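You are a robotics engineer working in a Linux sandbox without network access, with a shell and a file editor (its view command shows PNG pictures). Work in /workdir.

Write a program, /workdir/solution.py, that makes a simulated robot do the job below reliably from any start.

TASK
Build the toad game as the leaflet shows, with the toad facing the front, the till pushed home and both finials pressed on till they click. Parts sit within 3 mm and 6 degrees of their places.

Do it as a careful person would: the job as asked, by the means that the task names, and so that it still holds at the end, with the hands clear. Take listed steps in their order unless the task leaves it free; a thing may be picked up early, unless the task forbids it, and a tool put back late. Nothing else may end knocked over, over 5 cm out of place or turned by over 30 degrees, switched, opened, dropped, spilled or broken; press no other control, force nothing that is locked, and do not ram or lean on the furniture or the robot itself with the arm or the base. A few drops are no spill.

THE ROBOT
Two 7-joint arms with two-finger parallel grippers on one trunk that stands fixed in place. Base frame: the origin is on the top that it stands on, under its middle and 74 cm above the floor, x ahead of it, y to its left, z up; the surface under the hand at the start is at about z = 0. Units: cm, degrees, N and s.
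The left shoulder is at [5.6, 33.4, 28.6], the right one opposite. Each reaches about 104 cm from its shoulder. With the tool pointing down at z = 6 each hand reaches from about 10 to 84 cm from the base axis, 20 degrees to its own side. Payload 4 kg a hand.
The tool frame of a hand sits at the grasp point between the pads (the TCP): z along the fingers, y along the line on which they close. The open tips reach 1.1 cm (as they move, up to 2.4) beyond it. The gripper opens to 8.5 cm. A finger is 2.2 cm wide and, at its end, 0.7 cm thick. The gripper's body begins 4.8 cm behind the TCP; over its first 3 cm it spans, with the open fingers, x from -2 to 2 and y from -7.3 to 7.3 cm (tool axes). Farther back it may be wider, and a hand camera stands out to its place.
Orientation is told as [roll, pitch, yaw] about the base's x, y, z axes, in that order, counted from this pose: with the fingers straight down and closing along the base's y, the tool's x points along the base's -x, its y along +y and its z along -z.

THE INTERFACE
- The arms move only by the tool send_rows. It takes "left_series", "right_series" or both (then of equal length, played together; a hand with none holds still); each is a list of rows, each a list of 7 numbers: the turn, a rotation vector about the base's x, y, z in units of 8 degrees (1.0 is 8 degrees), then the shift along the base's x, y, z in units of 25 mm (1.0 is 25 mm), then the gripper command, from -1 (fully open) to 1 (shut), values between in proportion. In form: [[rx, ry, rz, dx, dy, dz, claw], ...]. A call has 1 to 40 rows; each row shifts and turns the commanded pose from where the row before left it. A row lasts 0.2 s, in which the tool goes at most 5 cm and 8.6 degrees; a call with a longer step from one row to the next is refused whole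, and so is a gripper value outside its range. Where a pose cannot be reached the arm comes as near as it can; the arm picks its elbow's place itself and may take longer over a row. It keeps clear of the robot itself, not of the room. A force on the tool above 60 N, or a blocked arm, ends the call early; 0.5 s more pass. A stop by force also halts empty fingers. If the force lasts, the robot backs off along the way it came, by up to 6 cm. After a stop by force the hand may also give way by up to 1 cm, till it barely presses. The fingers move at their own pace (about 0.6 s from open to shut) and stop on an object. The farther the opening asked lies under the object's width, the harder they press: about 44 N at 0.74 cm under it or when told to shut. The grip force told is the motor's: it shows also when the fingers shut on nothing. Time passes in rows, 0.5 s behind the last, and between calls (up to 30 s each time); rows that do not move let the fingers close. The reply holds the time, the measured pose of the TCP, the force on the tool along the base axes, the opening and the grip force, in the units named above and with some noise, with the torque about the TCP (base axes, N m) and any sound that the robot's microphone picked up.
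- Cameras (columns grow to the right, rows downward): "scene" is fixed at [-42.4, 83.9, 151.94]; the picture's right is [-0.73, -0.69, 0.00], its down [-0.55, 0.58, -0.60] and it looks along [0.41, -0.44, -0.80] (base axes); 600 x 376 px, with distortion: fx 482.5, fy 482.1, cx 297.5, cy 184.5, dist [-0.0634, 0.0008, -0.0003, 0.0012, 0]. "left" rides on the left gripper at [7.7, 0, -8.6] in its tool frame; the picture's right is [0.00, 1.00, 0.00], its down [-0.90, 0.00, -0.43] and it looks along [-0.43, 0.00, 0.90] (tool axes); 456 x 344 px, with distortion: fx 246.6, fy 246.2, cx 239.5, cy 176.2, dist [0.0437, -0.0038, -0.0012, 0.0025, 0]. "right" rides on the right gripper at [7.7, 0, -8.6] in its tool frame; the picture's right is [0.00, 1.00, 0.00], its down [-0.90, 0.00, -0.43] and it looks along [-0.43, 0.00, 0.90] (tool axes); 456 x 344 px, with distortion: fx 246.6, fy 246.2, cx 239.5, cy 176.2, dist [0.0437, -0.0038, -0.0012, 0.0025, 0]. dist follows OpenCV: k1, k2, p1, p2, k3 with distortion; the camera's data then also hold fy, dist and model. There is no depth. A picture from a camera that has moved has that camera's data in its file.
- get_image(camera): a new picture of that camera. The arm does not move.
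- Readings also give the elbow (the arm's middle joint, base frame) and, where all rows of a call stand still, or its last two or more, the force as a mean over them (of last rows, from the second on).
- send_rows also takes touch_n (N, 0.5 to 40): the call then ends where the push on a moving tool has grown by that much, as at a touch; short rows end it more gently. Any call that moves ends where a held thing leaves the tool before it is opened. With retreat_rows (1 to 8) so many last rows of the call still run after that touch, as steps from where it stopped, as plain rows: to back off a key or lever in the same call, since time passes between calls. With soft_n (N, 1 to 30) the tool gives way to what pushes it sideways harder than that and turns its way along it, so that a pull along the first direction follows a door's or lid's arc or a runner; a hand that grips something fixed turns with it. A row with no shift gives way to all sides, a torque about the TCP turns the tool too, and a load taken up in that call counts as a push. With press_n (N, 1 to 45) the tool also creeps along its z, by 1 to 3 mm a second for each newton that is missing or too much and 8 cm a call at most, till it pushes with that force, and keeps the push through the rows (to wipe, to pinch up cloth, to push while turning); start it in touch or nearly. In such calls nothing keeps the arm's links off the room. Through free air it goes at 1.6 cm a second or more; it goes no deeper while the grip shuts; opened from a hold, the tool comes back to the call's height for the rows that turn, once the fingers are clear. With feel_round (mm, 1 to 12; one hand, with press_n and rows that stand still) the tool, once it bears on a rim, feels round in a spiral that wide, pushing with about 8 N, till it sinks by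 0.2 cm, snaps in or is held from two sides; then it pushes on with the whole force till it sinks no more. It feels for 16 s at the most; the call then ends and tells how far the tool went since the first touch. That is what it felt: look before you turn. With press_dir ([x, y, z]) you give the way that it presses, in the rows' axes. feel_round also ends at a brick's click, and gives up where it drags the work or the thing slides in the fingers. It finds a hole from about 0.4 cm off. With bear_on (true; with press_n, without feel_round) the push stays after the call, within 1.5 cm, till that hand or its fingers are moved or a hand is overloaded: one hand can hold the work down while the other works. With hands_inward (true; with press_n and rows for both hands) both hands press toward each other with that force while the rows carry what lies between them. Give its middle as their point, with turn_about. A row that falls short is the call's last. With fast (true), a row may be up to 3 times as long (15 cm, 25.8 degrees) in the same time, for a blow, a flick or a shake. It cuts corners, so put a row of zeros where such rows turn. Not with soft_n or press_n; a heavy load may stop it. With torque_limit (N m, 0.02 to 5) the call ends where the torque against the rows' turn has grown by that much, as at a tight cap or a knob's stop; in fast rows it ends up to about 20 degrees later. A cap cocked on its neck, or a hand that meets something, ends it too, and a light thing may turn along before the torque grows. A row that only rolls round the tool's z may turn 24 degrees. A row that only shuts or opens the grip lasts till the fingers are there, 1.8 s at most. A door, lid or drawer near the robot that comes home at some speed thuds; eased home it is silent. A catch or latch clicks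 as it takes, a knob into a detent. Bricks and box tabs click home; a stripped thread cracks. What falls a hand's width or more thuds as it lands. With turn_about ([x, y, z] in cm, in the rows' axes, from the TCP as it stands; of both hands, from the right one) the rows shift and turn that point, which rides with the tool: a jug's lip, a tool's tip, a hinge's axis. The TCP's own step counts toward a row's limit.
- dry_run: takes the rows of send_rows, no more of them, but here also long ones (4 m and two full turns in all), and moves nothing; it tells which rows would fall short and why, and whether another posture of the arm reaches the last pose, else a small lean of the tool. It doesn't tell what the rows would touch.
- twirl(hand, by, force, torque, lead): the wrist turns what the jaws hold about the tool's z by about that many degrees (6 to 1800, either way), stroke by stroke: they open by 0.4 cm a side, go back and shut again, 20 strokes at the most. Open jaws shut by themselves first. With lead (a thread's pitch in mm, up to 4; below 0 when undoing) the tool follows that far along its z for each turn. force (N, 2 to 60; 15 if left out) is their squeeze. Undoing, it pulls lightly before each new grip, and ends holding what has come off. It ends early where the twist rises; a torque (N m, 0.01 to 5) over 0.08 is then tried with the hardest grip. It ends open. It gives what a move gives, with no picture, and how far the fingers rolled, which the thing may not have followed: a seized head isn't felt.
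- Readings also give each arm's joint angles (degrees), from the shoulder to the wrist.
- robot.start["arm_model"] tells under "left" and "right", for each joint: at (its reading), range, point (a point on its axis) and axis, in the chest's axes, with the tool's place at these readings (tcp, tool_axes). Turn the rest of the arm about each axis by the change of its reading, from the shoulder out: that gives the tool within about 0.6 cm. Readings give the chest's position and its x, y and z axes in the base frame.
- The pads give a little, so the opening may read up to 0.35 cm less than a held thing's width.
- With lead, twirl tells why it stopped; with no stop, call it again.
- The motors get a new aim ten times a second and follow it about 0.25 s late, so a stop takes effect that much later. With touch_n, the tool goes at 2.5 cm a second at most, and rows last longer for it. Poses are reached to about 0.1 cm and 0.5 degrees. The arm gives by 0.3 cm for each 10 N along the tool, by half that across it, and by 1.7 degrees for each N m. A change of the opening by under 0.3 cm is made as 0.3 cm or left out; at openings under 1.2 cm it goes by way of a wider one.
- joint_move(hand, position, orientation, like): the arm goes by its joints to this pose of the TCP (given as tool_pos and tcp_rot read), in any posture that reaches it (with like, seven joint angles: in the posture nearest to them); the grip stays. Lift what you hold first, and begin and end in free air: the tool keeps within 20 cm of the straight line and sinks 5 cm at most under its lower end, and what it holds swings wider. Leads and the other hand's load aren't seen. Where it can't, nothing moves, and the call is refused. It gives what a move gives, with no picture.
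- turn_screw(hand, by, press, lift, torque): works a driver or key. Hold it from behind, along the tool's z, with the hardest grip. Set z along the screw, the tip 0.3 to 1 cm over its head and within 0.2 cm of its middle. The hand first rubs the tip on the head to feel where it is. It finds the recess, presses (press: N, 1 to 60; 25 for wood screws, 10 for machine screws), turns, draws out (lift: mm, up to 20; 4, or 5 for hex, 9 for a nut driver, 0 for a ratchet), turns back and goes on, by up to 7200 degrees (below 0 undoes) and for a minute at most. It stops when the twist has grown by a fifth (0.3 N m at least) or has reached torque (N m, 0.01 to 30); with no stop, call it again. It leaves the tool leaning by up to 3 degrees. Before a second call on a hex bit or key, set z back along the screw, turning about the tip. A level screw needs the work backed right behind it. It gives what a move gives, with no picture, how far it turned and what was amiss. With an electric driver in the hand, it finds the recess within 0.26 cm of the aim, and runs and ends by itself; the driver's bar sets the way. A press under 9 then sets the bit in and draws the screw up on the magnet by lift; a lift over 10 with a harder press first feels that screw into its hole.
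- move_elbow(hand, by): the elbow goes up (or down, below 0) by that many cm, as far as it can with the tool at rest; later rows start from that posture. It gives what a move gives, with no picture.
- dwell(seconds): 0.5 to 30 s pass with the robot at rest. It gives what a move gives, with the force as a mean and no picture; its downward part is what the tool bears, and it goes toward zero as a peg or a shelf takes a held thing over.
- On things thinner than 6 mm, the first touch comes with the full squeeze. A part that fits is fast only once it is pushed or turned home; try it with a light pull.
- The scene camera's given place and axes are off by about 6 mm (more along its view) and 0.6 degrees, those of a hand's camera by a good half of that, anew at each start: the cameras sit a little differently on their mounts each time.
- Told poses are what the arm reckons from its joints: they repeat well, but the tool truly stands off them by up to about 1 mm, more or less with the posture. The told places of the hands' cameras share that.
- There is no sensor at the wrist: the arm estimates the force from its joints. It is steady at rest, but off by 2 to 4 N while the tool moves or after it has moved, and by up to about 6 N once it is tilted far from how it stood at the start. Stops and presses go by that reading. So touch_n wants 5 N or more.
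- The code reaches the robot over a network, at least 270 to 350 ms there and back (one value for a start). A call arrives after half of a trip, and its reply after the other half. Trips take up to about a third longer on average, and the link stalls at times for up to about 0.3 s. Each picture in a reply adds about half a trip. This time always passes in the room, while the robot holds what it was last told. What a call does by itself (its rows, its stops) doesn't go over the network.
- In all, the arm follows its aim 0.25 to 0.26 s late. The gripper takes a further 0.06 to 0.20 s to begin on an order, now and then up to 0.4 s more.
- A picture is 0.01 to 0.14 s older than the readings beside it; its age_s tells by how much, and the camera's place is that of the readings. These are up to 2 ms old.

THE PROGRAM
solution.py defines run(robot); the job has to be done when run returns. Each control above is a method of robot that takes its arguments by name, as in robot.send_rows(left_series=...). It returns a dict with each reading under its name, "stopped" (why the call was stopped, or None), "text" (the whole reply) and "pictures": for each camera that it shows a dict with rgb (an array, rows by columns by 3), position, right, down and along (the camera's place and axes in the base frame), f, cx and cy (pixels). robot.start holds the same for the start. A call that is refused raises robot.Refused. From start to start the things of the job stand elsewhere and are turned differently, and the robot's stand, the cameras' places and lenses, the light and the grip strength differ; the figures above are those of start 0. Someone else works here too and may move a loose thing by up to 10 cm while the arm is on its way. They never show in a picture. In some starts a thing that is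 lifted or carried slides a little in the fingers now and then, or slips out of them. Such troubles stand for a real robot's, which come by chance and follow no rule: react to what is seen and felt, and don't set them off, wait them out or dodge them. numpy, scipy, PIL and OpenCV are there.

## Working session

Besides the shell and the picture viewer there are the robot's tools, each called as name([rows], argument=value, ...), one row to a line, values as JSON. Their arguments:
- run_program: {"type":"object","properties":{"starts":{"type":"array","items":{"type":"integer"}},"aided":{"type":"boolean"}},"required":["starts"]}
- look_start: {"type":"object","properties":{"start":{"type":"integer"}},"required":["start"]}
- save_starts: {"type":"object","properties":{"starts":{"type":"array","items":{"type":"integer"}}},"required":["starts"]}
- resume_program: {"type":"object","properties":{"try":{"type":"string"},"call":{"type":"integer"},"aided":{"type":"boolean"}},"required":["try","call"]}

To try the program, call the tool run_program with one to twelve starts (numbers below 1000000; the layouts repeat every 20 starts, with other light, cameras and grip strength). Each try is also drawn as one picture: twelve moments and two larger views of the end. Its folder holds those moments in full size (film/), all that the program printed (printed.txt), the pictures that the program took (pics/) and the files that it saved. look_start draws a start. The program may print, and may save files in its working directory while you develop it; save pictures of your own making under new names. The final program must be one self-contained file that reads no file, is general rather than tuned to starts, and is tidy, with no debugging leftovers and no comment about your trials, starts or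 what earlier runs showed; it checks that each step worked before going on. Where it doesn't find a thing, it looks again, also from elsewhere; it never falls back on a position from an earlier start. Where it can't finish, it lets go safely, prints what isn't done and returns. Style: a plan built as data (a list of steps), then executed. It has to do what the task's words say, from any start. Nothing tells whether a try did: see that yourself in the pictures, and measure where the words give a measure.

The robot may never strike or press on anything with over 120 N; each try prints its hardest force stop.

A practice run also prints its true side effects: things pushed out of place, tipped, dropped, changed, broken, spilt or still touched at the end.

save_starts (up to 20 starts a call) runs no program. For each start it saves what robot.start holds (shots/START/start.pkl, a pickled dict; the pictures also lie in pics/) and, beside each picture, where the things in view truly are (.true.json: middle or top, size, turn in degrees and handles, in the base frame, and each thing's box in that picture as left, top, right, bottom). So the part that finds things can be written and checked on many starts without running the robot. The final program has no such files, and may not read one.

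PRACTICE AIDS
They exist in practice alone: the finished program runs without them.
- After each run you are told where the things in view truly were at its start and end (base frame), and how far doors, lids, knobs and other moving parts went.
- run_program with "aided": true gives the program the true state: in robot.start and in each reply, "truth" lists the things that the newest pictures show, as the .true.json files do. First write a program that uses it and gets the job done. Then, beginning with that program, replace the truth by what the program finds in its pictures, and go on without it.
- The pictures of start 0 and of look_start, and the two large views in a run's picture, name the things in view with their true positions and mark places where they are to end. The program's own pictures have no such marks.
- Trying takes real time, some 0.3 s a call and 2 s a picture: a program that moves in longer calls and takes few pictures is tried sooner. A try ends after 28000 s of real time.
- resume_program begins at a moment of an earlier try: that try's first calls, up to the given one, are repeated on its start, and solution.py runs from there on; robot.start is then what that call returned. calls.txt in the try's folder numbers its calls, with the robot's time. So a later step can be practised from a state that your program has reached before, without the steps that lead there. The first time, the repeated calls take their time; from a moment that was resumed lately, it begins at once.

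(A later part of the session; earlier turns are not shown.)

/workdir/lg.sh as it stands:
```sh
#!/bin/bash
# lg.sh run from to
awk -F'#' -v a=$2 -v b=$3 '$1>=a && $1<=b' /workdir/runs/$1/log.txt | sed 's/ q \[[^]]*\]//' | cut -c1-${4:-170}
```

```bash
cd /workdir && cat src/z_dev.py dev.py t30.py ed.py build.py
```

```text
# ======================= DEV ONLY =======================
import pickle, time, traceback, sys
DEV = dict(n=0, truth=[], clock=0, calls=0, text='')
LOG = open('log.txt', 'w', buffering=1)
class Budget(BaseException): pass
def fmt(v, d=2): return '[' + ' '.join(f'{x:.{d}f}' for x in np.ravel(v)) + ']'
def caller(k=2):
    f = sys._getframe(k); names = []
    while f and len(names) < 2:
        if f.f_code.co_name not in ('play', 'glide', 'go', 'move', 'wrapped', '<listcomp>', '<lambda>', 'dev_play', 'dev_look', 'dev_measure', 'settle', 'fit'): names.append(f.f_code.co_name)
        f = f.f_back
    return '<'.join(names)
def log(*a): _print(f"{DEV['clock']:.0f}#{DEV['calls']}", *a, file=LOG)
_print = print
def print(*a): log('SAY', *a); _print(f"{DEV['clock']:.0f}", *a)
class Spy:
    def __init__(s, r): s.r = r; s.start = r.start; s.Refused = r.Refused; DEV['keys'] = set(r.start); DEV['t0'] = r.start['clock']
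    def __getattr__(s, n):
        def f(**k):
            DEV['calls'] += 1
            if DEV['clock'] - DEV['t0'] > MAX_CLOCK or DEV['n'] > MAX_LOOKS: raise Budget()
            if n == 'joint_move': log('try JM', k['hand'], fmt(k['position'], 0))
            d = getattr(s.r, n)(**k); DEV['clock'] = d.get('clock', DEV['clock']); DEV['reply'] = d; DEV['text'] = d.get('text', '')
            if n == 'get_image': DEV['truth'] = d.get('truth', [])
            if n == 'joint_move': log('JOINT_MOVE', k['hand'], fmt(k['position'], 0), fmt(k['like'], 0))
            return d
        return f
MAX_CLOCK, MAX_LOOKS = 1900, 260
_play, _look, _measure, _run = Arm.play, Arm.look, measure, run
def dev_play(s, poses, **o):
    try: ok = _play(s, poses, **o)
    finally:
        extra = [l[:160] for l in DEV['text'].split('\n') if l.split(':')[0] not in DEV['keys'] and 'joints allow' not in l and 'mean force' not in l and 'changed by as much' not in l and l.strip()]
        log(s.side[0], caller(), len(poses), *[f'{k}={v}' for k, v in o.items() if k != 'touch_n'], fmt(s.tool[:3, 3]), 'e', fmt((poses[-1] - s.tool)[:3, 3]), f'{apart(s.tool, poses[-1])[1]:.1f}', 'F', fmt(s.force, 0), 'g', s.gap,
            *(['q', fmt(s.angles, 0)] if 'transit' in caller() else []), 'TOUCH' if s.stopped and 'changed by' in s.stopped else '', *extra)
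    return ok
def truth_of(s):
    t = [t for t in DEV['truth'] if s.part and s.part.kind.name in t['name'].replace('toad game', '')]
    if not t: return ''
    t = min(t, key=lambda t: length(s.part.middle - t['centre']))
    return f"true-est {fmt(s.tool[:3, :3].T @ (t['centre'] - s.part.middle))} tilt {t['tilt']}/{slope(s.part.pose[:3, 2]):.1f} yaw {t['yaw']}/{heading(s.part.pose[:3, 0]):.1f}"
def dev_look(s):
    v = _look(s); DEV['n'] += 1; v.number = DEV['n']; p = DEV['reply']['pictures'][s.side]; B = DEV['builder']
    pickle.dump(dict(picture=p, reading=s.tool, side=s.side, gap=s.gap, mount=s.camera.mount, error=s.camera.error, cream=s.camera.cream, truth=DEV['truth'], where=caller(), calls=DEV['calls'],
                     things=[(t.kind.name, t.pose) for t in [*B.scene.furnishing.values(), *B.scene.loose]], fitted=[(n, t.kind.name, t.seat) for n, t in B.scene.fitted.items()],
                     held=s.part and (s.part.kind.name, s.grip.tool, s.grip.width)), open(f"v{DEV['n']:03d}.pkl", 'wb'))
    log('LOOK', DEV['n'], s.side[0], caller(), truth_of(s))
    return v
def dev_measure(sightings, *a, **k):
    f = _measure(sightings, *a, **k); DEV['found'] = f; shape = sightings[0].shape
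    name = [n for n, kind in {**FURNISHING, **KINDS}.items() if kind.shape is shape][0]
    if not any(n in caller() for n in ('follow', 'guess', 'gone')): log('   measure', name, caller(), fmt(f.values[:15] if len(f.values) > 6 else f.values[f.doubts > 0]), f'sup {f.support:.2f}')
    return f
Arm.play, Arm.look, measure = dev_play, dev_look, dev_measure
def wrap(cls, name, say):
    old = getattr(cls, name)
    def wrapped(s, *a, **k):
        t = time.process_time(); r = old(s, *a, **k); m = say(s, a, r)
        if m is not None: log('  ', name, m, f'({time.process_time() - t:.1f}s)' if time.process_time() - t > 1 else '')
        return r
    setattr(cls, name, wrapped)
def spied(f):
    def g(shape, view, held, pads, blockers):
        t = time.process_time(); r = f(shape, view, held, pads, blockers); DEV['held'] = (r[1], time.process_time() - t); return r
    return g
follow_wall, follow_till = spied(follow_wall), spied(follow_till)
_track = Workshop.track_part
def dev_track(s, arm, *a, **k):
    g = arm.grip.tool
    try: _track(s, arm, *a, **k)
    finally:
        m = arm.part.shape.middle
        log('   held', arm.part.kind.name, 'moved', fmt(apply(inv(arm.grip.tool), m) - apply(inv(g), m)), fmt(rotvec(inv(arm.grip.tool) @ g), 1), f"sup {DEV['held'][0]:.2f}", truth_of(arm))
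Workshop.track_part = dev_track
def save_state(s, a, r):
    sc = s.scene
    pickle.dump(dict(arms={m.side: (m.offset, m.camera.mount, m.camera.error, m.camera.cream, m.parked) for m in s.arms},
                     things=[(t.kind.name, t.pose) for t in [*sc.furnishing.values(), *sc.loose]], fitted=[(n, t.kind.name, t.seat) for n, t in sc.fitted.items()]), open(f"state{DEV['calls']}.pkl", 'wb'))
    return f'======== {a[0].name} {a[0].name in sc.fitted}'
wrap(Builder, 'advance', save_state)
RESUME = None
ONLY = []
if ONLY: PLAN[:] = [s for s in PLAN if s.name in ONLY]
def restore(s):
    d = pickle.load(open(RESUME, 'rb')); sc = s.scene
    for m in s.arms:
        m.offset, m.camera.mount, m.camera.error, m.camera.cream, m.parked = d['arms'][m.side]; m.read(s.robot.start)
    for k, T in d['things']:
        if k in FURNISHING: sc.furnishing[k] = Thing(FURNISHING[k], T)
        else: sc.loose.append(Thing(KINDS[k], T))
    sc.fitted = {n: Fitted(KINDS[k], T, sc.furnishing['cabinet']) for n, k, T in d['fitted']}
if RESUME: Workshop.survey = restore
wrap(Scene, 'offsets', lambda s, a, r: ' '.join(f'{k}{fmt(v)}' for k, v in r.items()))
_pick = Builder.pick_up
def dev_pick(s, c):
    log('PICK', c.part.kind.name, c.arm.side, 'g', [i for i, g in enumerate(c.part.kind.grips) if g is c.grip], c.grip.width, 'rough' * c.grip.rough, f'cost {c.cost:.1f} open {c.source.opening:.1f}', fmt(c.part.middle, 1), 'level' * c.part.level, f'lean {slope(-(c.source.pose @ c.grip.tool)[:3, 2]):.0f}')
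    _pick(s, c)
    if c.part.kind.name == 'toad' and DEV.get('flip'):
        log('DROP flip', DEV['flip']); c.arm.grip = c.arm.grip._replace(tool=turn(Z, DEV.pop('flip')) @ c.arm.grip.tool)
Builder.pick_up = dev_pick
wrap(Planner, 'dragging', lambda s, a, r: f'DROP drag {r and (r.arm.side, fmt(r.way[0][:3, 3], 1), fmt(r.way[-1][:3, 3], 1), round(apart(r.way[0], r.way[-1])[1]))}')
wrap(Planner, 'salvage', lambda s, a, r: f'DROP salvage {r and (r.arm.side, round(r.cost, 1))}')
wrap(Builder, 'short_by', lambda s, a, r: f'{r.mean():.2f} {r.min():.2f} {r.max():.2f}')
wrap(Scene, 'gone', lambda s, a, r: f'{a[0].kind.name} {r} {fmt(s.agreement(*a)[1:3])}' if r or s.agreement(*a).share < .4 and s.agreement(*a).seen > .5 else None)
wrap(Scene, 'find_parts', lambda s, a, r: ' '.join(f'{p.kind.name}{fmt(p.middle, 1)}/{slope(p.pose[:3, 2]):.0f}' for p in s.loose))
wrap(Scene, 'find_furnishing', lambda s, a, r: f'{a[0].name} {r and fmt(s.furnishing[a[0].name].middle, 1)}')
_explore = Workshop.explore
def dev_explore(s, point, *a, **k):
    known = [p for p in s.scene.loose if not p.lost]; n = DEV['n']; t = time.process_time()
    _explore(s, point, *a, **k)
    if k.get('thorough'):
        log('EXPLORED views', n + 1, DEV['n'], f'{time.process_time() - t:.0f}s')
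        for p in s.scene.loose:
            if p not in known:
                T = [t for t in DEV['truth'] if p.kind.name in t['name'].replace('toad game', '')]
                log('FOUND', p.kind.name, fmt(p.middle, 1), f'tilt {slope(p.pose[:3, 2]):.0f}', 'level' * p.level, 'true', [(t['centre'], t['tilt'], t['yaw']) for t in sorted(T, key=lambda t: length(p.middle - t['centre']))[:1]])
Workshop.explore = dev_explore
DROPS = {}
_transit = Workshop.transit
def dev_transit(s, arm, goal):
    name = arm.part and arm.part.kind.name
    if DROPS.get(name) and caller() .split('<')[0] in ('set_in', 'slide_down', 'slide_in'):
        share = DROPS[name].pop(0)
        if share is not None:
            path, _ = arm.swing(goal); h = s.crossing_height(arm, path)
            if share: 
                path = [raised(p, h) for p in path]; arm.play(between(arm.sent, path[0], 3.5) + path[:max(1, int(share * len(path)))])
            log('DROP', name, fmt(arm.part.middle, 1)); part = arm.part; arm.part = None; arm.set_fingers(arm.gap + 1.0); part.lost = True
            raise Setback('dev drop')
    _transit(s, arm, goal)
Workshop.transit = dev_transit
_init = Workshop.__init__
def dev_init(s, robot):
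    DEV['builder'] = s; _init(s, robot)
    if DROP_TEST:
        rng = np.random.default_rng(int(abs(robot.start['left_tool_pos'][0] * 1000 + robot.start['right_tool_pos'][1] * 100)))
        for n in DROP_TEST: DROPS.setdefault(str(rng.choice(n)), []).append(rng.choice([0, 0.01, 0.2, 0.4, 0.6]))
        DEV['flip'] = int(rng.choice([0, 0, 90, 180]))
DROP_TEST = []
Workshop.__init__ = dev_init
def run(robot):
    try: _run(Spy(robot))
    except BaseException: print(traceback.format_exc()[-900:])
    log('END')
import os,pickle,glob,json,sys,time
def load(*mods):
    for m in mods: exec(compile(open(f'/workdir/src/{m}.py').read(),m,'exec'),globals())
load('a_base','b_shape','c_models','c2_parts','d_view','e_scene','k_kin','l_arm','m_plan')
def pose_of(d,side):
    T=shift(d[side+'_tool_pos']); T[:3,:3]=Rotation.from_euler('xyz',d[side+'_tcp_rot'],degrees=True).as_matrix(); return T@DOWN
CAMS={}
def VW(run,n,cal=None):
    d=pickle.load(open(f'{run}/{n}.pkl','rb')); side,p=list(d['pictures'].items())[0]
    st=int(run.split('start')[-1])
    if (st,side) not in CAMS:
        f=f'{run}/start.pkl' if os.path.exists(f'{run}/start.pkl') else f'/workdir/shots/{st}/start.pkl'
        s0=pickle.load(open(f,'rb')); CAMS[st,side]=Camera(s0['pictures'][side],pose_of(s0,side))
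    if cal is not None: CAMS[st,side].error=cal
    v=View(p,CAMS[st,side],d['last'][side+'_finger_gap'] if 'last' in d else 8.5)
    v.rgb=p['rgb']; v.name=n; v.side=side; return v
def contour(shape,pose,v,outer=False):
    e=shape.edges; eye=apply(inv(pose),v.pose[:3,3]); r=unit(eye-e.points)
    a=(r*e.first).sum(1); b=(r*e.second).sum(1); k=np.flatnonzero(a*b<0)
    k=k[shape.entry(eye,e.points[k])[0]>1-.05/length(eye-e.points[k])]
    return k
def crop(v,bodies,centre,half,size=400,gain=.8):
    uv=v.project(np.array(centre,float)); h=half*246/apply(inv(v.pose),centre)[2]
    z=size/2/h; M=np.array([[z,0,size/2-z*uv[0]],[0,z,size/2-z*uv[1]]])
    im=cv2.warpAffine(v.rgb,M,(size,size),flags=cv2.INTER_CUBIC)[...,::-1]
    im=np.ascontiguousarray((255*np.clip(im/max(1,np.percentile(im,99.8)),0,1)**gain).astype(np.uint8))
    for sh,T in bodies:
        for p in v.project(apply(T,sh.edges.points[contour(sh,T,v)]))@M[:,:2].T+M[:,2]:
            cv2.circle(im,tuple(np.int32(p*8)),9,(255,40,0),-1,cv2.LINE_AA,3)
    cv2.putText(im,getattr(v,'name',''),(3,12),0,.45,(0,255,255),1); return im
def sheet(ims,out,cols=4):
    ims=list(ims)
    while len(ims)%cols: ims.append(ims[0]*0)
    cv2.imwrite(out,np.vstack([np.hstack(ims[i:i+cols]) for i in range(0,len(ims),cols)]))
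SH={'toad game cabinet':CABINET,'back wall':BACK_WALL,'side wall':SIDE_WALL,'brass toad':TOAD,'brass mill':MILL,'brass bridge':BRIDGE,'score till':TILL,'brass finial':FINIAL,'toad game leaflet':LEAFLET,'brass parts board':BOARD}
def truth_bodies(things):
    out=[]
    for t in things:
        n=t['name']; sh=SH.get(n,RACK); R=turn(Z,t['yaw']+(90 if 'rack' in n else 0))
        if 'finial' in n and t['tilt']>30: R=None
        if R is None: out.append((n,None,shift(t['centre']))); continue
        out.append((n,sh,shift(t['centre'])@R@shift(-sh.middle)))
    return out
def layout(s):
    th=[]
    for f in sorted(glob.glob(f'/workdir/shots/{s%20}/pics/*.true.json')):
        for t in json.load(open(f))['things']:
            if not any(u['name']==t['name'] and u['centre']==t['centre'] for u in th): th.append(t)
    return th
COL=dict(table=(40,60,110),wood=(120,170,220),brass=(0,255,255),cream=(220,255,220),green=(0,170,0),red=(60,0,255),paper=(255,200,200))
def classes(v):
    return np.uint8(np.clip(sum(v.chance[c][...,None]*np.array(k) for c,k in COL.items())*(.5+.5*v.open[...,None]),0,255))
class Fake:
    def __init__(s,st): s.start=pickle.load(open(f'/workdir/shots/{st}/start.pkl','rb'))
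def true_scene(s):
    sc=Scene()
    for t in layout(s):
        n=t['name']; R=turn(Z,t['yaw']+(90 if 'rack' in n else 0))
        k=[k for k in [*FURNISHING.values(),*KINDS.values()] if k.name in n.replace('toad game','').replace('wall board','')][0]
        if 'finial' in n and t['tilt']>30: R=turn(Z,t['yaw']+90)@turn(X,t['tilt'])
        T=shift(t['centre'])@R@shift(-k.shape.middle)
        if 'finial' in n and t['tilt']>30: T=shift(0,0,(0.8 if t['centre'][2]>1.6 else 0)-lowest(k.shape,T))@T
        if k.name in FURNISHING: sc.furnishing[k.name]=Thing(k,T)
        else: sc.loose.append(Thing(k,T))
    return sc

ALLK={**FURNISHING,**KINDS}
def PV(run,n):
    d=pickle.load(open(f'/workdir/runs/{run}/v{n:03d}.pkl','rb'))
    c=Camera.__new__(Camera); c.mount,c.error,c.cream=d['mount'],d['error'],d['cream']
    v=View(d['picture'],c,d['gap'],d.get('reading')); v.rgb=d['picture']['rgb']; v.name=str(n); v.d=d
    sc=Scene()
    for k,T in d['things']:
        if k in FURNISHING: sc.furnishing[k]=Thing(ALLK[k],T)
        else: sc.loose.append(Thing(ALLK[k],T))
    sc.fitted={(f[0] if len(f)>2 else i):Fitted(ALLK[f[-2]],f[-1],sc.furnishing['cabinet']) for i,f in enumerate(d['fitted'])}
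    v.scene=sc; return v
def full(v,bodies=None,z=1.5,gain=.8):
    im=cv2.resize(v.rgb,None,fx=z,fy=z,interpolation=cv2.INTER_CUBIC)[...,::-1]
    im=np.ascontiguousarray((255*np.clip(im/max(1,np.percentile(im,99.8)),0,1)**gain).astype(np.uint8))
    for sh,T in (v.scene.bodies() if bodies is None else bodies):
        P=apply(T,sh.edges.points[contour(sh,T,v)]); P=P[(P-v.eye)@v.pose[:3,2]>1]
        for p in (v.project(P)+.5)*z-.5:
            cv2.circle(im,tuple(np.int32(p*8)),9,(255,40,0),-1,cv2.LINE_AA,3)
    cv2.putText(im,v.name,(3,14),0,.55,(0,255,255),1); return im
from dev import *
L=eval(sys.argv[1]); ov=len(sys.argv)<3
ims=[]
for r,n in L:
    v=PV(r if isinstance(r,str) else f'014_start{r}',n); v.name=f'{r}:{n}'; ims.append(full(v,None if ov else [],z=1.4))
sheet(ims,'tmp/a.png',2)
def edit(p,*pairs):
    p='/workdir/src/'+p+'.py'; s=open(p).read()
    for a,b in pairs:
        if isinstance(a,tuple):
            i=s.index(a[0]); j=s.index(a[1],i) if a[1] else len(s); s=s[:i]+b+s[j:]
        else:
            assert s.count(a)==1,(p,a,s.count(a)); s=s.replace(a,b)
    open(p,'w').write(s)
import sys,glob,os
files=sorted(glob.glob('/workdir/src/*.py'))
if 'final' in sys.argv: files=[f for f in files if 'z_dev' not in f]
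files.sort(key=lambda f:os.path.basename(f).replace('c2_','c_z'))
text='\n\n\n'.join(open(f).read().strip('\n') for f in files)+'\n'
compile(text,'solution.py','exec'); open('/workdir/solution.py','w').write(text); print(len(text.split('\n')),'lines')
```

```bash
cd /workdir && grep -nE "PICK|FOUND|EXPLORED|SAY|DROP|find_parts|====" runs/019_start117/log.txt | cut -c1-330 | head -70
```

```text
30:61#20    find_parts back wall[34.0 29.3 5.0]/0 side wall[34.0 18.3 4.6]/0 side wall[33.9 23.8 4.6]/0 (16.3s)
49:99#29    find_parts back wall[34.0 29.3 5.0]/0 side wall[34.0 18.3 4.6]/0 side wall[33.9 23.8 4.6]/0 till[28.1 -27.0 2.3]/0 toad[36.2 -21.0 3.5]/0 mill[42.5 -21.1 1.9]/0 bridge[36.8 -33.4 2.7]/0 bridge[38.2 -27.3 2.7]/0 finial[43.1 -34.1 2.4]/0 finial[43.0 -29.6 2.4]/0 (24.2s)
58:99#29 PICK toad right g [1] 3.6  cost 1.1 open 5.2 [36.2 -21.0 3.5] level lean 0
95:174#57    advance ======== toad True (1.2s)
106:181#61    advance ======== toad True 
107:181#61    salvage DROP salvage ('right', np.float64(6.0)) (5.2s)
108:181#61 PICK mill right g [] 2.1920310216783037 rough cost 6.0 open 2.8 [42.5 -21.1 1.9] level lean 25
130:250#83    find_parts back wall[34.0 29.3 5.0]/0 side wall[34.0 18.3 4.6]/0 side wall[33.9 23.8 4.6]/0 till[28.1 -27.0 2.3]/0 bridge[36.8 -33.4 2.7]/0 bridge[38.2 -27.3 2.7]/0 finial[43.1 -34.1 2.4]/0 finial[43.0 -29.6 2.4]/0 mill[47.2 -8.1 1.1]/0 
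132:250#83    advance ======== mill False (11.1s)
133:250#83 PICK mill right g [0] 5.4  cost 1.0 open 7.0 [47.2 -8.1 1.1] level lean 0
166:298#108    advance ======== mill True (3.5s)
167:298#108 PICK bridge right g [1] 1.4  cost 1.2 open 3.0 [38.2 -27.3 2.7] level lean 0
201:340#134    advance ======== left bridge True (2.9s)
202:340#134 PICK bridge right g [0] 1.4  cost 1.0 open 3.0 [36.8 -33.4 2.7] level lean 0
240:388#164    advance ======== right bridge True (1.7s)
241:388#164 PICK back wall left g [0] 0.8  cost 2.4 open 2.4 [34.0 29.3 5.0] level lean 0
282:445#192    advance ======== back wall True (1.9s)
292:461#201    advance ======== back wall True 
293:461#201 PICK side wall left g [0] 0.8  cost 1.2 open 2.4 [34.0 18.3 4.6] level lean 0
340:521#232    advance ======== left wall True (2.5s)
350:536#241    advance ======== left wall True 
351:536#241 PICK side wall left g [0] 0.8  cost 1.7 open 2.4 [33.9 23.8 4.6] level lean 0
399:597#273    advance ======== right wall True (2.2s)
409:612#282    advance ======== right wall True 
410:612#282    salvage DROP salvage ('right', np.float64(4.3)) (9.0s)
411:612#282    salvage DROP salvage None (2.3s)
412:612#282 PICK finial right g [] 1.7903842290737444 rough cost 4.3 open 3.4 [43.1 -34.1 2.4] level lean 0
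437:670#304    find_parts till[28.1 -27.0 2.3]/0 finial[43.0 -29.6 2.4]/0 finial[39.1 -44.1 1.6]/0 
439:670#304    advance ======== left finial False (14.9s)
440:670#304 PICK finial right g [1] 2.4  cost 1.3 open 4.0 [39.1 -44.1 1.6] level lean 0
476:722#332    advance ======== left finial True (2.8s)
486:738#341    advance ======== left finial True 
487:738#341    salvage DROP salvage None (2.1s)
488:738#341    dragging DROP drag None 
489:738#341 SAY right finial: the part can't be reached
498:759#349    find_parts till[28.1 -27.0 2.3]/0 finial[42.9 -29.5 2.4]/0 (6.0s)
500:759#349 EXPLORED views 61 64 6s
501:759#349 FOUND finial [43.1 -29.6 2.4] tilt 0 level true [([43.0, -29.5, 2.4], 0, -90.0)]
502:759#349    salvage DROP salvage None (2.2s)
503:759#349    dragging DROP drag None 
504:759#349 SAY right finial: the part can't be reached
513:787#357    find_parts till[28.1 -27.0 2.3]/0 finial[43.1 -29.5 2.4]/0 (6.0s)
515:787#357 EXPLORED views 65 68 6s
516:787#357 FOUND finial [43.0 -29.5 2.4] tilt 0 level true [([43.0, -29.5, 2.4], 0, -90.0)]
517:787#357    salvage DROP salvage None (2.3s)
518:787#357    dragging DROP drag None 
519:787#357 SAY right finial: the part can't be reached
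528:816#365    find_parts till[28.1 -27.0 2.3]/0 finial[43.1 -29.7 2.4]/0 (1.1s)
530:816#365 EXPLORED views 69 72 2s
531:816#365 FOUND finial [43.1 -29.7 2.4] tilt 0 level true [([43.0, -29.5, 2.4], 0, -90.0)]
532:816#365    salvage DROP salvage None (2.3s)
533:816#365    dragging DROP drag None 
534:816#365 SAY right finial: the part can't be reached
543:839#373    find_parts till[28.1 -27.0 2.3]/0 finial[43.0 -29.5 2.4]/4 (6.8s)
546:839#373 EXPLORED views 73 76 7s
547:839#373 FOUND finial [42.9 -29.7 2.0] tilt 9  true [([43.0, -29.5, 2.4], 0, -90.0)]
548:839#373    salvage DROP salvage None (2.1s)
549:839#373    dragging DROP drag None 
550:839#373 SAY right finial: the part can't be reached
559:868#381    find_parts till[28.1 -27.0 2.3]/0 finial[43.1 -29.7 2.4]/0 
561:868#381 EXPLORED views 77 80 1s
562:868#381 FOUND finial [43.1 -29.6 2.4] tilt 0 level true [([43.0, -29.5, 2.4], 0, -90.0)]
563:868#381    salvage DROP salvage None (2.0s)
564:868#381    dragging DROP drag None 
565:868#381 SAY right finial: the part can't be reached
574:892#389    find_parts till[28.1 -27.0 2.3]/0 finial[43.1 -29.6 2.4]/0 (1.1s)
576:892#389 EXPLORED views 81 84 2s
577:892#389 FOUND finial [43.1 -29.6 2.4] tilt 0 level true [([43.0, -29.5, 2.4], 0, -90.0)]
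578:892#389    salvage DROP salvage None (2.8s)
579:892#389    dragging DROP drag None 
```

```bash
cd /workdir && ./lg.sh 019_start118 440 620 190 | head -120
```

```text
440#214 l thread<<genexpr> 1 [36.91 24.19 15.76] e [-0.04 -0.05 -0.03] 0.3 F [0 -1 1] g 0.79 
449#215 l thread<<genexpr> 40 [36.85 24.22 14.43] e [0.04 0.04 0.10] 0.4 F [-0 -4 1] g 0.79 
450#216 l feel<thread 2 [36.91 24.19 13.68] e [-0.04 -0.05 0.05] 0.4 F [0 -1 1] g 0.79 
450#217 LOOK 43 l sight<thread true-est [-0.05 0.06 -0.03] tilt 0/0.6 yaw -6.0/-5.8
450#217    measure cabinet track_cabinet<sight [0.01 0.01 0.00 0.00 0.00 -0.07 0.00 0.00] sup 0.72
450#217    short_by 1.36 1.31 1.42 
453#218 l feel<slide_down 5 [36.95 24.16 12.27] e [0.03 -0.02 -0.77] 0.4 F [1 0 0] g 0.79 TOUCH
455#219 l feel<slide_down 2 [36.95 24.18 12.29] e [0.03 -0.04 -0.79] 0.1 F [-0 -0 1] g 0.79 TOUCH
455#219    short_by -0.01 -0.01 -0.00 
456#220 l set_fingers<release 1 [36.96 24.17 12.29] e [-0.01 0.01 0.00] 0.0 F [-0 -0 0] g 2.38 
458#221 l deliver<advance 4 [36.93 24.18 15.26] e [0.02 -0.00 0.03] 0.1 F [0 -1 -2] g 2.38 
459#222 l deliver<advance 3 [36.89 24.16 24.02] e [0.05 0.02 -0.02] 0.3 F [1 -1 -2] g 2.38 
461#223 l set_fingers<deliver 1 [36.91 24.17 23.97] e [0.01 -0.00 0.04] 0.4 F [1 -1 -2] g 8.53 
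461#224 LOOK 44 l deliver<advance 
461#224    measure cabinet track_cabinet<inspect [-0.01 -0.00 0.00 0.00 0.00 0.02 0.00 0.00] sup 0.78
461#224    advance ======== left wall True (2.2s)
464#225 l transit<dev_transit 2 [40.36 24.02 20.01] e [-0.06 -0.03 0.01] 0.4 F [-0 -1 1] g 0.0 
465#226 l set_fingers<press 1 [40.36 24.01 20.02] e [-0.03 -0.01 -0.00] 0.3 F [-1 -1 1] g 0.0 
468#227 l feel<height 10 [40.39 23.97 17.00] e [-0.09 0.02 -0.68] 0.3 F [-1 0 1] g 0.0 TOUCH
469#228 l feel<height 2 [40.38 23.94 16.99] e [-0.08 0.05 -0.67] 0.1 F [0 0 0] g 0.0 TOUCH
471#229 l press<press 6 press_n=12 [40.39 23.94 16.98] e [-0.01 0.00 0.01] 0.1 F [-3 1 12] g 0.0 
472#230 l press<press 1 [40.40 23.96 17.07] e [-0.02 -0.02 0.57] 0.1 F [0 0 -0] g 0.0 
474#231 l feel<height 2 [40.35 23.99 16.98] e [-0.05 -0.00 -0.66] 0.1 F [-0 -1 1] g 0.0 TOUCH
475#232 l feel<height 2 [40.37 23.97 16.98] e [-0.07 0.02 -0.66] 0.1 F [0 -1 1] g 0.0 TOUCH
477#233 l press<advance 2 [40.34 24.01 18.53] e [0.03 -0.04 -0.05] 0.1 F [-0 -1 -1] g 0.0 
478#234 l press<advance 2 [40.32 23.99 24.06] e [0.04 0.00 -0.06] 0.1 F [1 -2 -1] g 0.0 
478#234    advance ======== left wall True 
478#234 PICK side wall left g [0] 0.8  cost 1.2 open 2.4 [34.0 39.1 4.6] level lean 0
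480#235 l transit<dev_transit 5 [35.61 39.09 13.97] e [0.01 0.01 0.08] 0.3 F [0 -1 -0] g 8.5 
480#236 LOOK 45 l pick_up<dev_pick 
480#236    measure side wall refine<confirm [0.27 0.07 0.00 0.00 0.00 -0.54 0.00 0.00] sup 0.54
482#237 l set_fingers<pick_up 1 [35.61 39.10 14.02] e [0.01 -0.00 -0.01] 0.3 F [0 -1 -0] g 2.41 
484#238 l close_in<pick_up 2 [35.91 39.16 11.40] e [-0.02 -0.00 0.02] 0.3 F [0 -1 1] g 2.41 
485#239 l close_in<pick_up 2 [35.90 39.13 11.36] e [-0.01 0.03 0.06] 0.3 F [-1 0 1] g 2.41 
486#240 l close_in<pick_up 2 [35.95 39.15 11.44] e [-0.06 0.01 -0.02] 0.3 F [-0 -1 0] g 2.41 
488#241 l close_in<pick_up 2 [35.84 39.10 11.46] e [0.05 0.06 -0.04] 0.4 F [0 -2 0] g 2.41 
491#242 l feel<pick_up 11 [35.89 39.15 6.07] e [0.00 0.01 -0.02] 0.3 F [-0 -2 2] g 2.41 
492#243 l set_fingers<pick_up 1 [35.91 39.14 6.06] e [-0.02 0.01 -0.00] 0.4 F [-0 -1 1] g 0.79 
494#244 l pick_up<dev_pick 4 [35.90 39.18 8.53] e [0.00 -0.03 0.03] 0.4 F [-0 -1 -2] g 0.79 
496#245 l pick_up<dev_pick 4 [35.84 39.16 13.57] e [0.06 0.00 -0.03] 0.4 F [0 0 -0] g 0.0  stopped in row 4 (left hand): the held thing left the tool; the commanded pose is now the measured 
496#245 SAY right wall: the side wall slipped out of the fingers
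497#246 l transit<dev_transit 3 [40.14 39.19 25.45] e [0.09 -0.00 -0.05] 0.1 F [-0 -0 -1] g 8.53 
497#247 LOOK 46 l view<views_round 
501#248 l transit<dev_transit 13 [34.23 33.21 25.37] e [-0.00 -0.02 0.03] 0.2 F [0 -1 0] g 8.53 
501#249 LOOK 47 l view<views_round 
508#250 l transit<dev_transit 25 [34.18 45.25 25.40] e [0.05 -0.06 0.00] 0.4 F [0 -3 -0] g 8.53 
508#251 LOOK 48 l view<views_round 
512#252 l transit<dev_transit 13 [28.17 39.22 25.32] e [0.06 -0.03 0.08] 0.2 F [2 -0 0] g 8.53 
512#253 LOOK 49 l view<views_round 
512#253    find_parts till[28.9 -12.7 2.3]/0 finial[43.6 -20.3 2.4]/0 finial[43.8 -15.9 2.4]/0 side wall[33.9 39.2 4.6]/0 
512#253    measure side wall refine<explore [0.00 0.00 0.00 0.00 0.00 -0.01 -0.15 0.03] sup 0.95
512#253 EXPLORED views 46 49 1s
512#253 FOUND side wall [33.9 39.2 4.6] tilt 0 level true [([33.9, 39.1, 4.6], 0, -1.0)]
512#253 PICK side wall left g [0] 0.8  cost 3.2 open 2.4 [33.9 39.2 4.6] level lean 0
520#254 l transit<dev_transit 25 [35.52 39.26 14.08] e [-0.01 -0.09 -0.03] 0.4 F [-1 0 1] g 8.53 
520#255 LOOK 50 l pick_up<dev_pick 
520#255    measure side wall refine<confirm [-0.38 0.07 0.00 0.00 0.00 -0.10 0.00 0.00] sup 0.47
522#256 l set_fingers<pick_up 1 [35.49 39.25 14.09] e [0.03 -0.04 -0.03] 0.3 F [-0 1 1] g 2.38 
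523#257 l close_in<pick_up 2 [35.13 39.18 11.45] e [0.01 0.06 -0.03] 0.4 F [2 -1 2] g 2.38 
526#258 l feel<pick_up 11 [35.16 39.24 6.10] e [-0.02 -0.00 -0.05] 0.3 F [-1 -2 2] g 2.38 
528#259 l set_fingers<pick_up 1 [35.16 39.21 6.09] e [-0.01 0.03 -0.02] 0.3 F [-1 -2 2] g 0.79 
530#260 l pick_up<dev_pick 4 [35.13 39.28 8.56] e [0.02 -0.06 0.02] 0.3 F [1 -1 -2] g 0.79 
531#261 l pick_up<dev_pick 4 [35.13 39.24 13.60] e [0.01 0.01 -0.03] 0.3 F [0 -2 -2] g 0.79 
531#262 LOOK 51 l deliver<advance true-est [0.40 0.05 0.01] tilt 0/0.3 yaw -1.0/-0.8
531#262    held side wall moved [0.06 0.00 0.95] [0.0 7.8 0.0] sup 0.68 true-est [0.33 0.09 -0.97] tilt 0/7.5 yaw -1.0/-0.9
536#263 l transit<dev_transit 16 [34.81 4.46 25.96] e [0.01 -0.01 0.04] 0.2 F [0 -0 -0] g 0.79 
537#264 l transit<dev_transit 1 [34.82 4.45 24.50] e [0.00 0.00 0.03] 0.3 F [-1 -2 2] g 0.79 
537#265 LOOK 52 l sight<slide_down true-est [0.39 0.08 -0.38] tilt 7/0.9 yaw -6.0/-5.6
537#265    measure cabinet track_cabinet<sight [0.01 -0.00 0.00 0.00 0.00 -0.05 0.00 0.00] sup 0.76
537#265    held side wall moved [0.04 0.00 0.05] [-0.0 1.0 -0.0] sup 0.51 true-est [0.39 0.11 -0.38] tilt 7/1.8 yaw -6.0/-5.6
540#266 l feel<thread 5 [34.81 4.45 22.14] e [0.01 0.00 0.02] 0.2 F [1 -1 1] g 0.79 
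540#267 LOOK 53 l sight<thread true-est [0.37 0.09 -0.48] tilt 7/1.1 yaw -6.0/-5.6
540#267    measure cabinet track_cabinet<sight [0.01 -0.01 0.00 0.00 0.00 0.04 0.00 0.00] sup 0.77
540#267    held side wall moved [-0.00 0.00 -0.03] [-0.0 -0.1 -0.0] sup 0.52 true-est [0.38 0.11 -0.41] tilt 7/0.9 yaw -6.0/-5.6
542#268 l thread<<genexpr> 1 [34.82 4.45 21.44] e [0.01 -0.01 -0.00] 0.2 F [1 -2 1] g 0.79 
551#269 l thread<<genexpr> 40 [34.82 4.50 20.21] e [0.02 0.06 0.03] 0.1 F [1 -2 1] g 0.79 
552#270 l feel<thread 2 [34.86 4.48 19.41] e [-0.03 -0.04 0.03] 0.2 F [1 0 1] g 0.79 
552#271 LOOK 54 l sight<thread true-est [0.33 0.13 -0.37] tilt 7/1.0 yaw -6.0/-5.7
552#271    measure cabinet track_cabinet<sight [-0.01 -0.01 0.00 0.00 0.00 -0.03 0.00 0.00] sup 0.79
552#271    held side wall moved [-0.05 0.00 -0.28] [0.0 -6.8 -0.0] sup 0.61 true-est [0.42 0.13 -0.09] tilt 7/5.9 yaw -6.0/-5.7
552#271    short_by 6.55 5.78 7.55 
555#272 l thread<<genexpr> 5 [34.84 4.50 22.73] e [0.01 -0.04 0.02] 0.3 F [-0 -1 -2] g 0.79 
556#273 l feel<thread 2 [34.54 4.46 22.10] e [0.05 -0.00 -0.05] 0.4 F [0 0 -0] g 0.79 
556#274 LOOK 55 l sight<thread true-est [0.47 0.07 -0.16] tilt 1/0.9 yaw -6.0/-6.1
556#274    measure cabinet track_cabinet<sight [-0.00 0.03 0.00 0.00 0.00 -0.01 0.00 0.00] sup 0.80
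556#274    held side wall moved [-0.17 0.00 0.25] [-0.0 -9.6 0.0] sup 0.69 true-est [0.64 0.09 -0.40] tilt 1/8.9 yaw -6.0/-6.1
559#275 l thread<<genexpr> 2 [34.33 4.54 21.83] e [-0.00 -0.03 0.04] 0.2 F [-0 -1 0] g 0.79 
568#276 l thread<<genexpr> 40 [34.31 4.67 20.65] e [0.04 0.02 0.02] 0.4 F [-2 -2 2] g 0.79 
569#277 l feel<thread 3 [34.37 4.72 20.58] e [-0.04 -0.21 -0.71] 0.6 F [-1 1 1] g 0.79 TOUCH
571#278 l feel<thread 2 [34.36 4.64 20.57] e [-0.03 -0.13 -0.70] 0.2 F [0 -0 -1] g 0.79 TOUCH
572#279 l feel<thread 2 [34.37 4.62 20.54] e [-0.04 -0.11 -0.67] 0.3 F [-1 -1 -0] g 0.79 TOUCH
572#280 LOOK 56 l sight<thread true-est [0.56 0.11 -0.34] tilt 10/0.8 yaw -6.0/-5.7
572#280    measure cabinet track_cabinet<sight [-0.00 0.01 0.00 0.00 0.00 -0.03 0.00 0.00] sup 0.86
572#280    held side wall moved [0.10 0.00 0.41] [-0.0 4.5 -0.0] sup 0.77 true-est [0.49 0.12 -0.75] tilt 10/5.2 yaw -6.0/-5.7
572#280    short_by 6.77 6.15 7.25 
575#281 l thread<<genexpr> 5 [34.38 4.74 23.48] e [-0.01 -0.12 0.01] 0.0 F [-1 -1 -2] g 0.79 
576#282 l feel<thread 2 [34.41 4.55 22.84] e [-0.01 -0.05 0.01] 0.4 F [0 -1 1] g 0.79 
576#283 LOOK 57 l sight<thread true-est [0.49 0.05 -0.77] tilt 6/0.8 yaw -6.0/-6.2
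576#283    measure cabinet track_cabinet<sight [0.01 -0.00 0.00 0.00 0.00 0.02 0.00 0.00] sup 0.79
576#283    held side wall moved [0.01 -0.00 0.17] [-0.0 1.8 -0.0] sup 0.71 true-est [0.53 0.06 -0.95] tilt 6/2.5 yaw -6.0/-6.2
578#284 l thread<<genexpr> 1 [34.45 4.43 22.31] e [0.04 0.06 -0.03] 0.4 F [-0 0 1] g 0.79 
587#285 l thread<<genexpr> 40 [34.49 4.67 21.03] e [0.02 0.00 0.05] 0.4 F [-3 -1 2] g 0.79 
588#286 l feel<thread 2 [34.51 4.66 21.03] e [-0.02 -0.17 -0.75] 0.4 F [-2 -1 1] g 0.79 TOUCH
588#287 LOOK 58 l sight<thread true-est [0.43 0.08 -0.94] tilt 5/1.3 yaw -6.0/-5.8
588#287    measure cabinet track_cabinet<sight [0.01 -0.04 0.00 0.00 0.00 0.01 0.00 0.00] sup 0.75
588#287    held side wall moved [0.06 0.00 0.00] [0.0 0.1 -0.0] sup 0.68 true-est [0.41 0.06 -0.95] tilt 5/1.3 yaw -6.0/-5.9
588#287    short_by 7.15 7.08 7.20 
591#288 l feel<thread 7 [34.46 4.70 21.00] e [0.24 -0.27 -3.02] 0.5 F [-1 0 1] g 0.79 TOUCH
591#289 LOOK 59 l sight<thread true-est [0.44 0.11 -0.96] tilt 5/0.9 yaw -6.0/-6.3
591#289    measure cabinet track_cabinet<sight [-0.01 0.04 0.00 0.00 0.00 0.01 0.00 0.00] sup 0.78
591#289    held side wall moved [0.00 -0.00 0.00] [-0.0 0.1 0.0] sup 0.66 true-est [0.45 0.13 -0.97] tilt 5/0.9 yaw -6.0/-6.3
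593#290 l thread<<genexpr> 2 [34.39 4.47 17.29] e [0.30 0.00 -0.01] 0.5 F [-7 0 4] g 0.79 
594#291 l thread<<genexpr> 1 [34.67 4.45 17.27] e [0.02 0.02 0.01] 0.6 F [-7 1 2] g 0.79 
601#292 l thread<<genexpr> 40 [34.88 4.41 16.66] e [-0.17 0.18 -0.58] 0.5 F [-1 0 0] g 0.79 TOUCH
602#293 l feel<thread 4 [34.93 4.41 16.61] e [-0.24 0.06 -1.33] 0.3 F [-0 -1 -1] g 0.79 TOUCH
602#294 LOOK 60 l sight<thread true-est [0.38 0.11 -0.95] tilt 5/0.8 yaw -6.0/-5.6
602#294    measure cabinet track_cabinet<sight [0.39 -0.34 0.00 0.00 0.00 2.54 0.00 0.00] sup 0.72
602#294    short_by 2.73 2.70 2.77 
604#295 l thread<<genexpr> 2 [34.82 4.42 18.06] e [0.11 -0.01 -0.05] 0.1 F [-1 0 -1] g 0.79 
606#296 l feel<thread 2 [34.98 4.33 17.94] e [0.55 -0.17 0.04] 1.3 F [0 -0 -0] g 0.79 TOUCH
```

```bash
cd /workdir && sed -n 1,57p runs/019_start117/log.txt | sed 's/ q \[[^]]*\]//' | cut -c1-220; OMP_NUM_THREADS=1 python t30.py "[('019_start117',n) for n in (1,9,10,11)]"
```

```text
1#1 r unwind<transit 1 [42.95 -33.33 34.04] e [0.00 -0.03 -0.04] 0.1 F [4 -0 -2] g 8.52 
1#2 try JM right [34 -22 42]
8#2 JOINT_MOVE right [34 -22 42] [-9 -1 -30 87 -1 94 160]
9#3 r transit<dev_transit 1 [33.99 -22.02 42.01] e [0.01 0.02 -0.01] 0.2 F [0 -1 1] g 8.52 
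9#4 LOOK 1 r view<survey 
12#5 l transit<dev_transit 7 [33.94 27.99 41.97] e [0.06 0.01 0.03] 0.2 F [2 -2 0] g 8.52 
12#6 LOOK 2 l view<survey 
12#6    find_furnishing cabinet [30.4 -2.3 7.9] 
16#7 r transit<dev_transit 7 [33.08 -49.99 35.87] e [-0.08 -0.01 0.13] 0.4 F [-1 0 1] g 8.52 
16#8 try JM right [33 -50 36]
25#8 JOINT_MOVE right [33 -50 36] [-92 41 -111 94 38 100 162]
26#9 r transit<dev_transit 1 [33.01 -50.02 35.97] e [-0.01 0.02 0.03] 0.1 F [1 0 -1] g 8.52 
31#10 l transit<dev_transit 13 [31.25 2.35 29.31] e [-0.80 -6.70 -3.31] 18.8 F [0 -0 -0] g 8.52  left hand out of reach, approached as far as the arm can: row 11 (row 11: joint 1 at its end (1 is at the shoulder); short 
32#11 l unwind<transit 2 [31.24 2.33 34.09] e [0.01 0.02 -0.09] 0.4 F [1 -0 -1] g 8.52 
32#12 try JM left [30 -4 34]
42#12 JOINT_MOVE left [30 -4 34] [18 54 -105 76 56 110 165]
43#13 l transit<dev_transit 3 [30.43 -4.40 25.96] e [0.02 0.05 0.04] 0.2 F [2 0 1] g 8.52 
43#14 LOOK 3 l view<views_round 
52#15 l transit<dev_transit 37 [28.53 -2.48 25.97] e [-0.08 0.13 0.03] 0.6 F [0 -1 -1] g 8.52 
52#16 LOOK 4 l view<views_round 
52#16    measure cabinet calibrate<calibrate [0.29 0.45 0.00 0.00 0.00 -0.66 0.19 0.25 0.39 0.02 0.31 -0.06 0.02 0.02 0.03] sup 0.99
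52#16    measure cabinet calibrate<calibrate [0.02 0.01 0.00 0.00 0.00 0.13 0.07 -0.09 0.04 -0.05 -0.01 -0.14 -0.01 0.06 -0.01] sup 0.94
52#16    find_furnishing board [34.9 -27.5 1.0] 
52#16    find_furnishing rack [34.0 23.8 1.1] 
52#16    find_furnishing leaflet [60.5 -38.6 13.2] 
57#17 l transit<dev_transit 7 [34.03 23.79 25.45] e [-0.08 0.01 -0.05] 0.3 F [2 -2 -2] g 8.52 
57#18 LOOK 5 l view<views_round 
61#19 l transit<dev_transit 13 [34.05 23.67 25.53] e [-0.10 0.13 -0.13] 0.5 F [2 1 -0] g 8.52 
61#20 LOOK 6 l view<views_round 
61#20    find_parts back wall[34.0 29.3 5.0]/0 side wall[34.0 18.3 4.6]/0 side wall[33.9 23.8 4.6]/0 (16.3s)
61#20    measure back wall refine<explore [0.00 -0.00 0.00 0.00 0.00 -0.00 -0.08 -0.06] sup 0.95
61#20    measure side wall refine<explore [-0.00 -0.00 0.00 0.00 0.00 0.02 -0.05 -0.03] sup 0.82
61#20    measure side wall refine<explore [0.00 0.00 0.00 0.00 0.00 0.03 -0.10 -0.01] sup 0.70
61#20    measure rack refine<explore [0.01 0.02 0.00 0.00 0.00 0.05 -0.04 0.00] sup 0.69
81#21 l transit<dev_transit 7 [33.09 49.95 35.98] e [-0.09 0.05 0.02] 0.3 F [2 -1 0] g 8.52 
85#22 r transit<dev_transit 13 [30.72 -3.81 25.95] e [0.05 -0.08 0.05] 0.1 F [0 1 -0] g 8.52 
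85#23 LOOK 7 r view<views_round 
89#24 r transit<dev_transit 13 [28.79 -1.89 26.05] e [-0.02 -0.00 -0.05] 0.4 F [2 -1 0] g 8.52 
89#25 LOOK 8 r view<views_round 
89#25    measure cabinet calibrate<calibrate [0.04 0.17 0.00 0.00 0.00 0.04 0.12 0.14 0.26 0.32 0.22 0.18 0.01 0.01 0.02] sup 0.95
89#25    measure cabinet calibrate<calibrate [-0.01 0.00 0.00 0.00 0.00 0.01 0.01 -0.10 -0.01 0.02 0.03 0.00 -0.02 0.11 0.04] sup 0.91
89#25    find_furnishing board [34.6 -27.1 1.0] 
89#25    find_furnishing rack [34.0 23.8 1.1] 
89#25    find_furnishing leaflet [60.9 -38.1 13.2] 
94#26 r transit<dev_transit 7 [34.66 -27.13 25.40] e [-0.01 0.03 0.00] 0.1 F [2 0 1] g 8.52 
94#27 LOOK 9 r view<views_round 
99#28 r transit<dev_transit 21 [34.65 -27.09 25.40] e [-0.00 -0.01 0.00] 0.1 F [1 -0 0] g 8.52 
99#29 LOOK 10 r view<views_round 
99#29    find_parts back wall[34.0 29.3 5.0]/0 side wall[34.0 18.3 4.6]/0 side wall[33.9 23.8 4.6]/0 till[28.1 -27.0 2.3]/0 toad[36.2 -21.0 3.5]/0 mill[42.5 -21.1 1.9]/0 bridge[36.8 -33.4 2.7]/0 bridge[38.2 -27.3 2.7]/0 
99#29    measure till refine<explore [-0.00 -0.00 0.00 0.00 0.00 0.03 -0.20 -0.06] sup 0.58
99#29    measure toad refine<explore [0.00 0.00 0.00 0.00 0.00 -0.06 -0.18 -0.02] sup 0.65
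99#29    measure mill refine<explore [-0.00 -0.00 0.00 0.00 0.00 -0.15 -0.21 -0.02] sup 0.66
99#29    measure bridge refine<explore [-0.00 -0.00 0.00 0.00 0.00 -0.09 -0.21 -0.03] sup 0.85
99#29    measure bridge refine<explore [0.01 -0.00 0.00 0.00 0.00 0.19 -0.14 -0.03] sup 0.88
99#29    measure finial refine<explore [0.02 -0.02 0.00 0.00 0.00 -0.77 -0.20 -0.05] sup 0.80
99#29    measure finial refine<explore [0.01 -0.00 0.00 0.00 0.00 -0.89 -0.23 -0.07] sup 0.64
99#29    measure board refine<explore [-0.08 0.05 0.00 0.00 0.00 -0.15 -0.20 -0.05] sup 0.84
```

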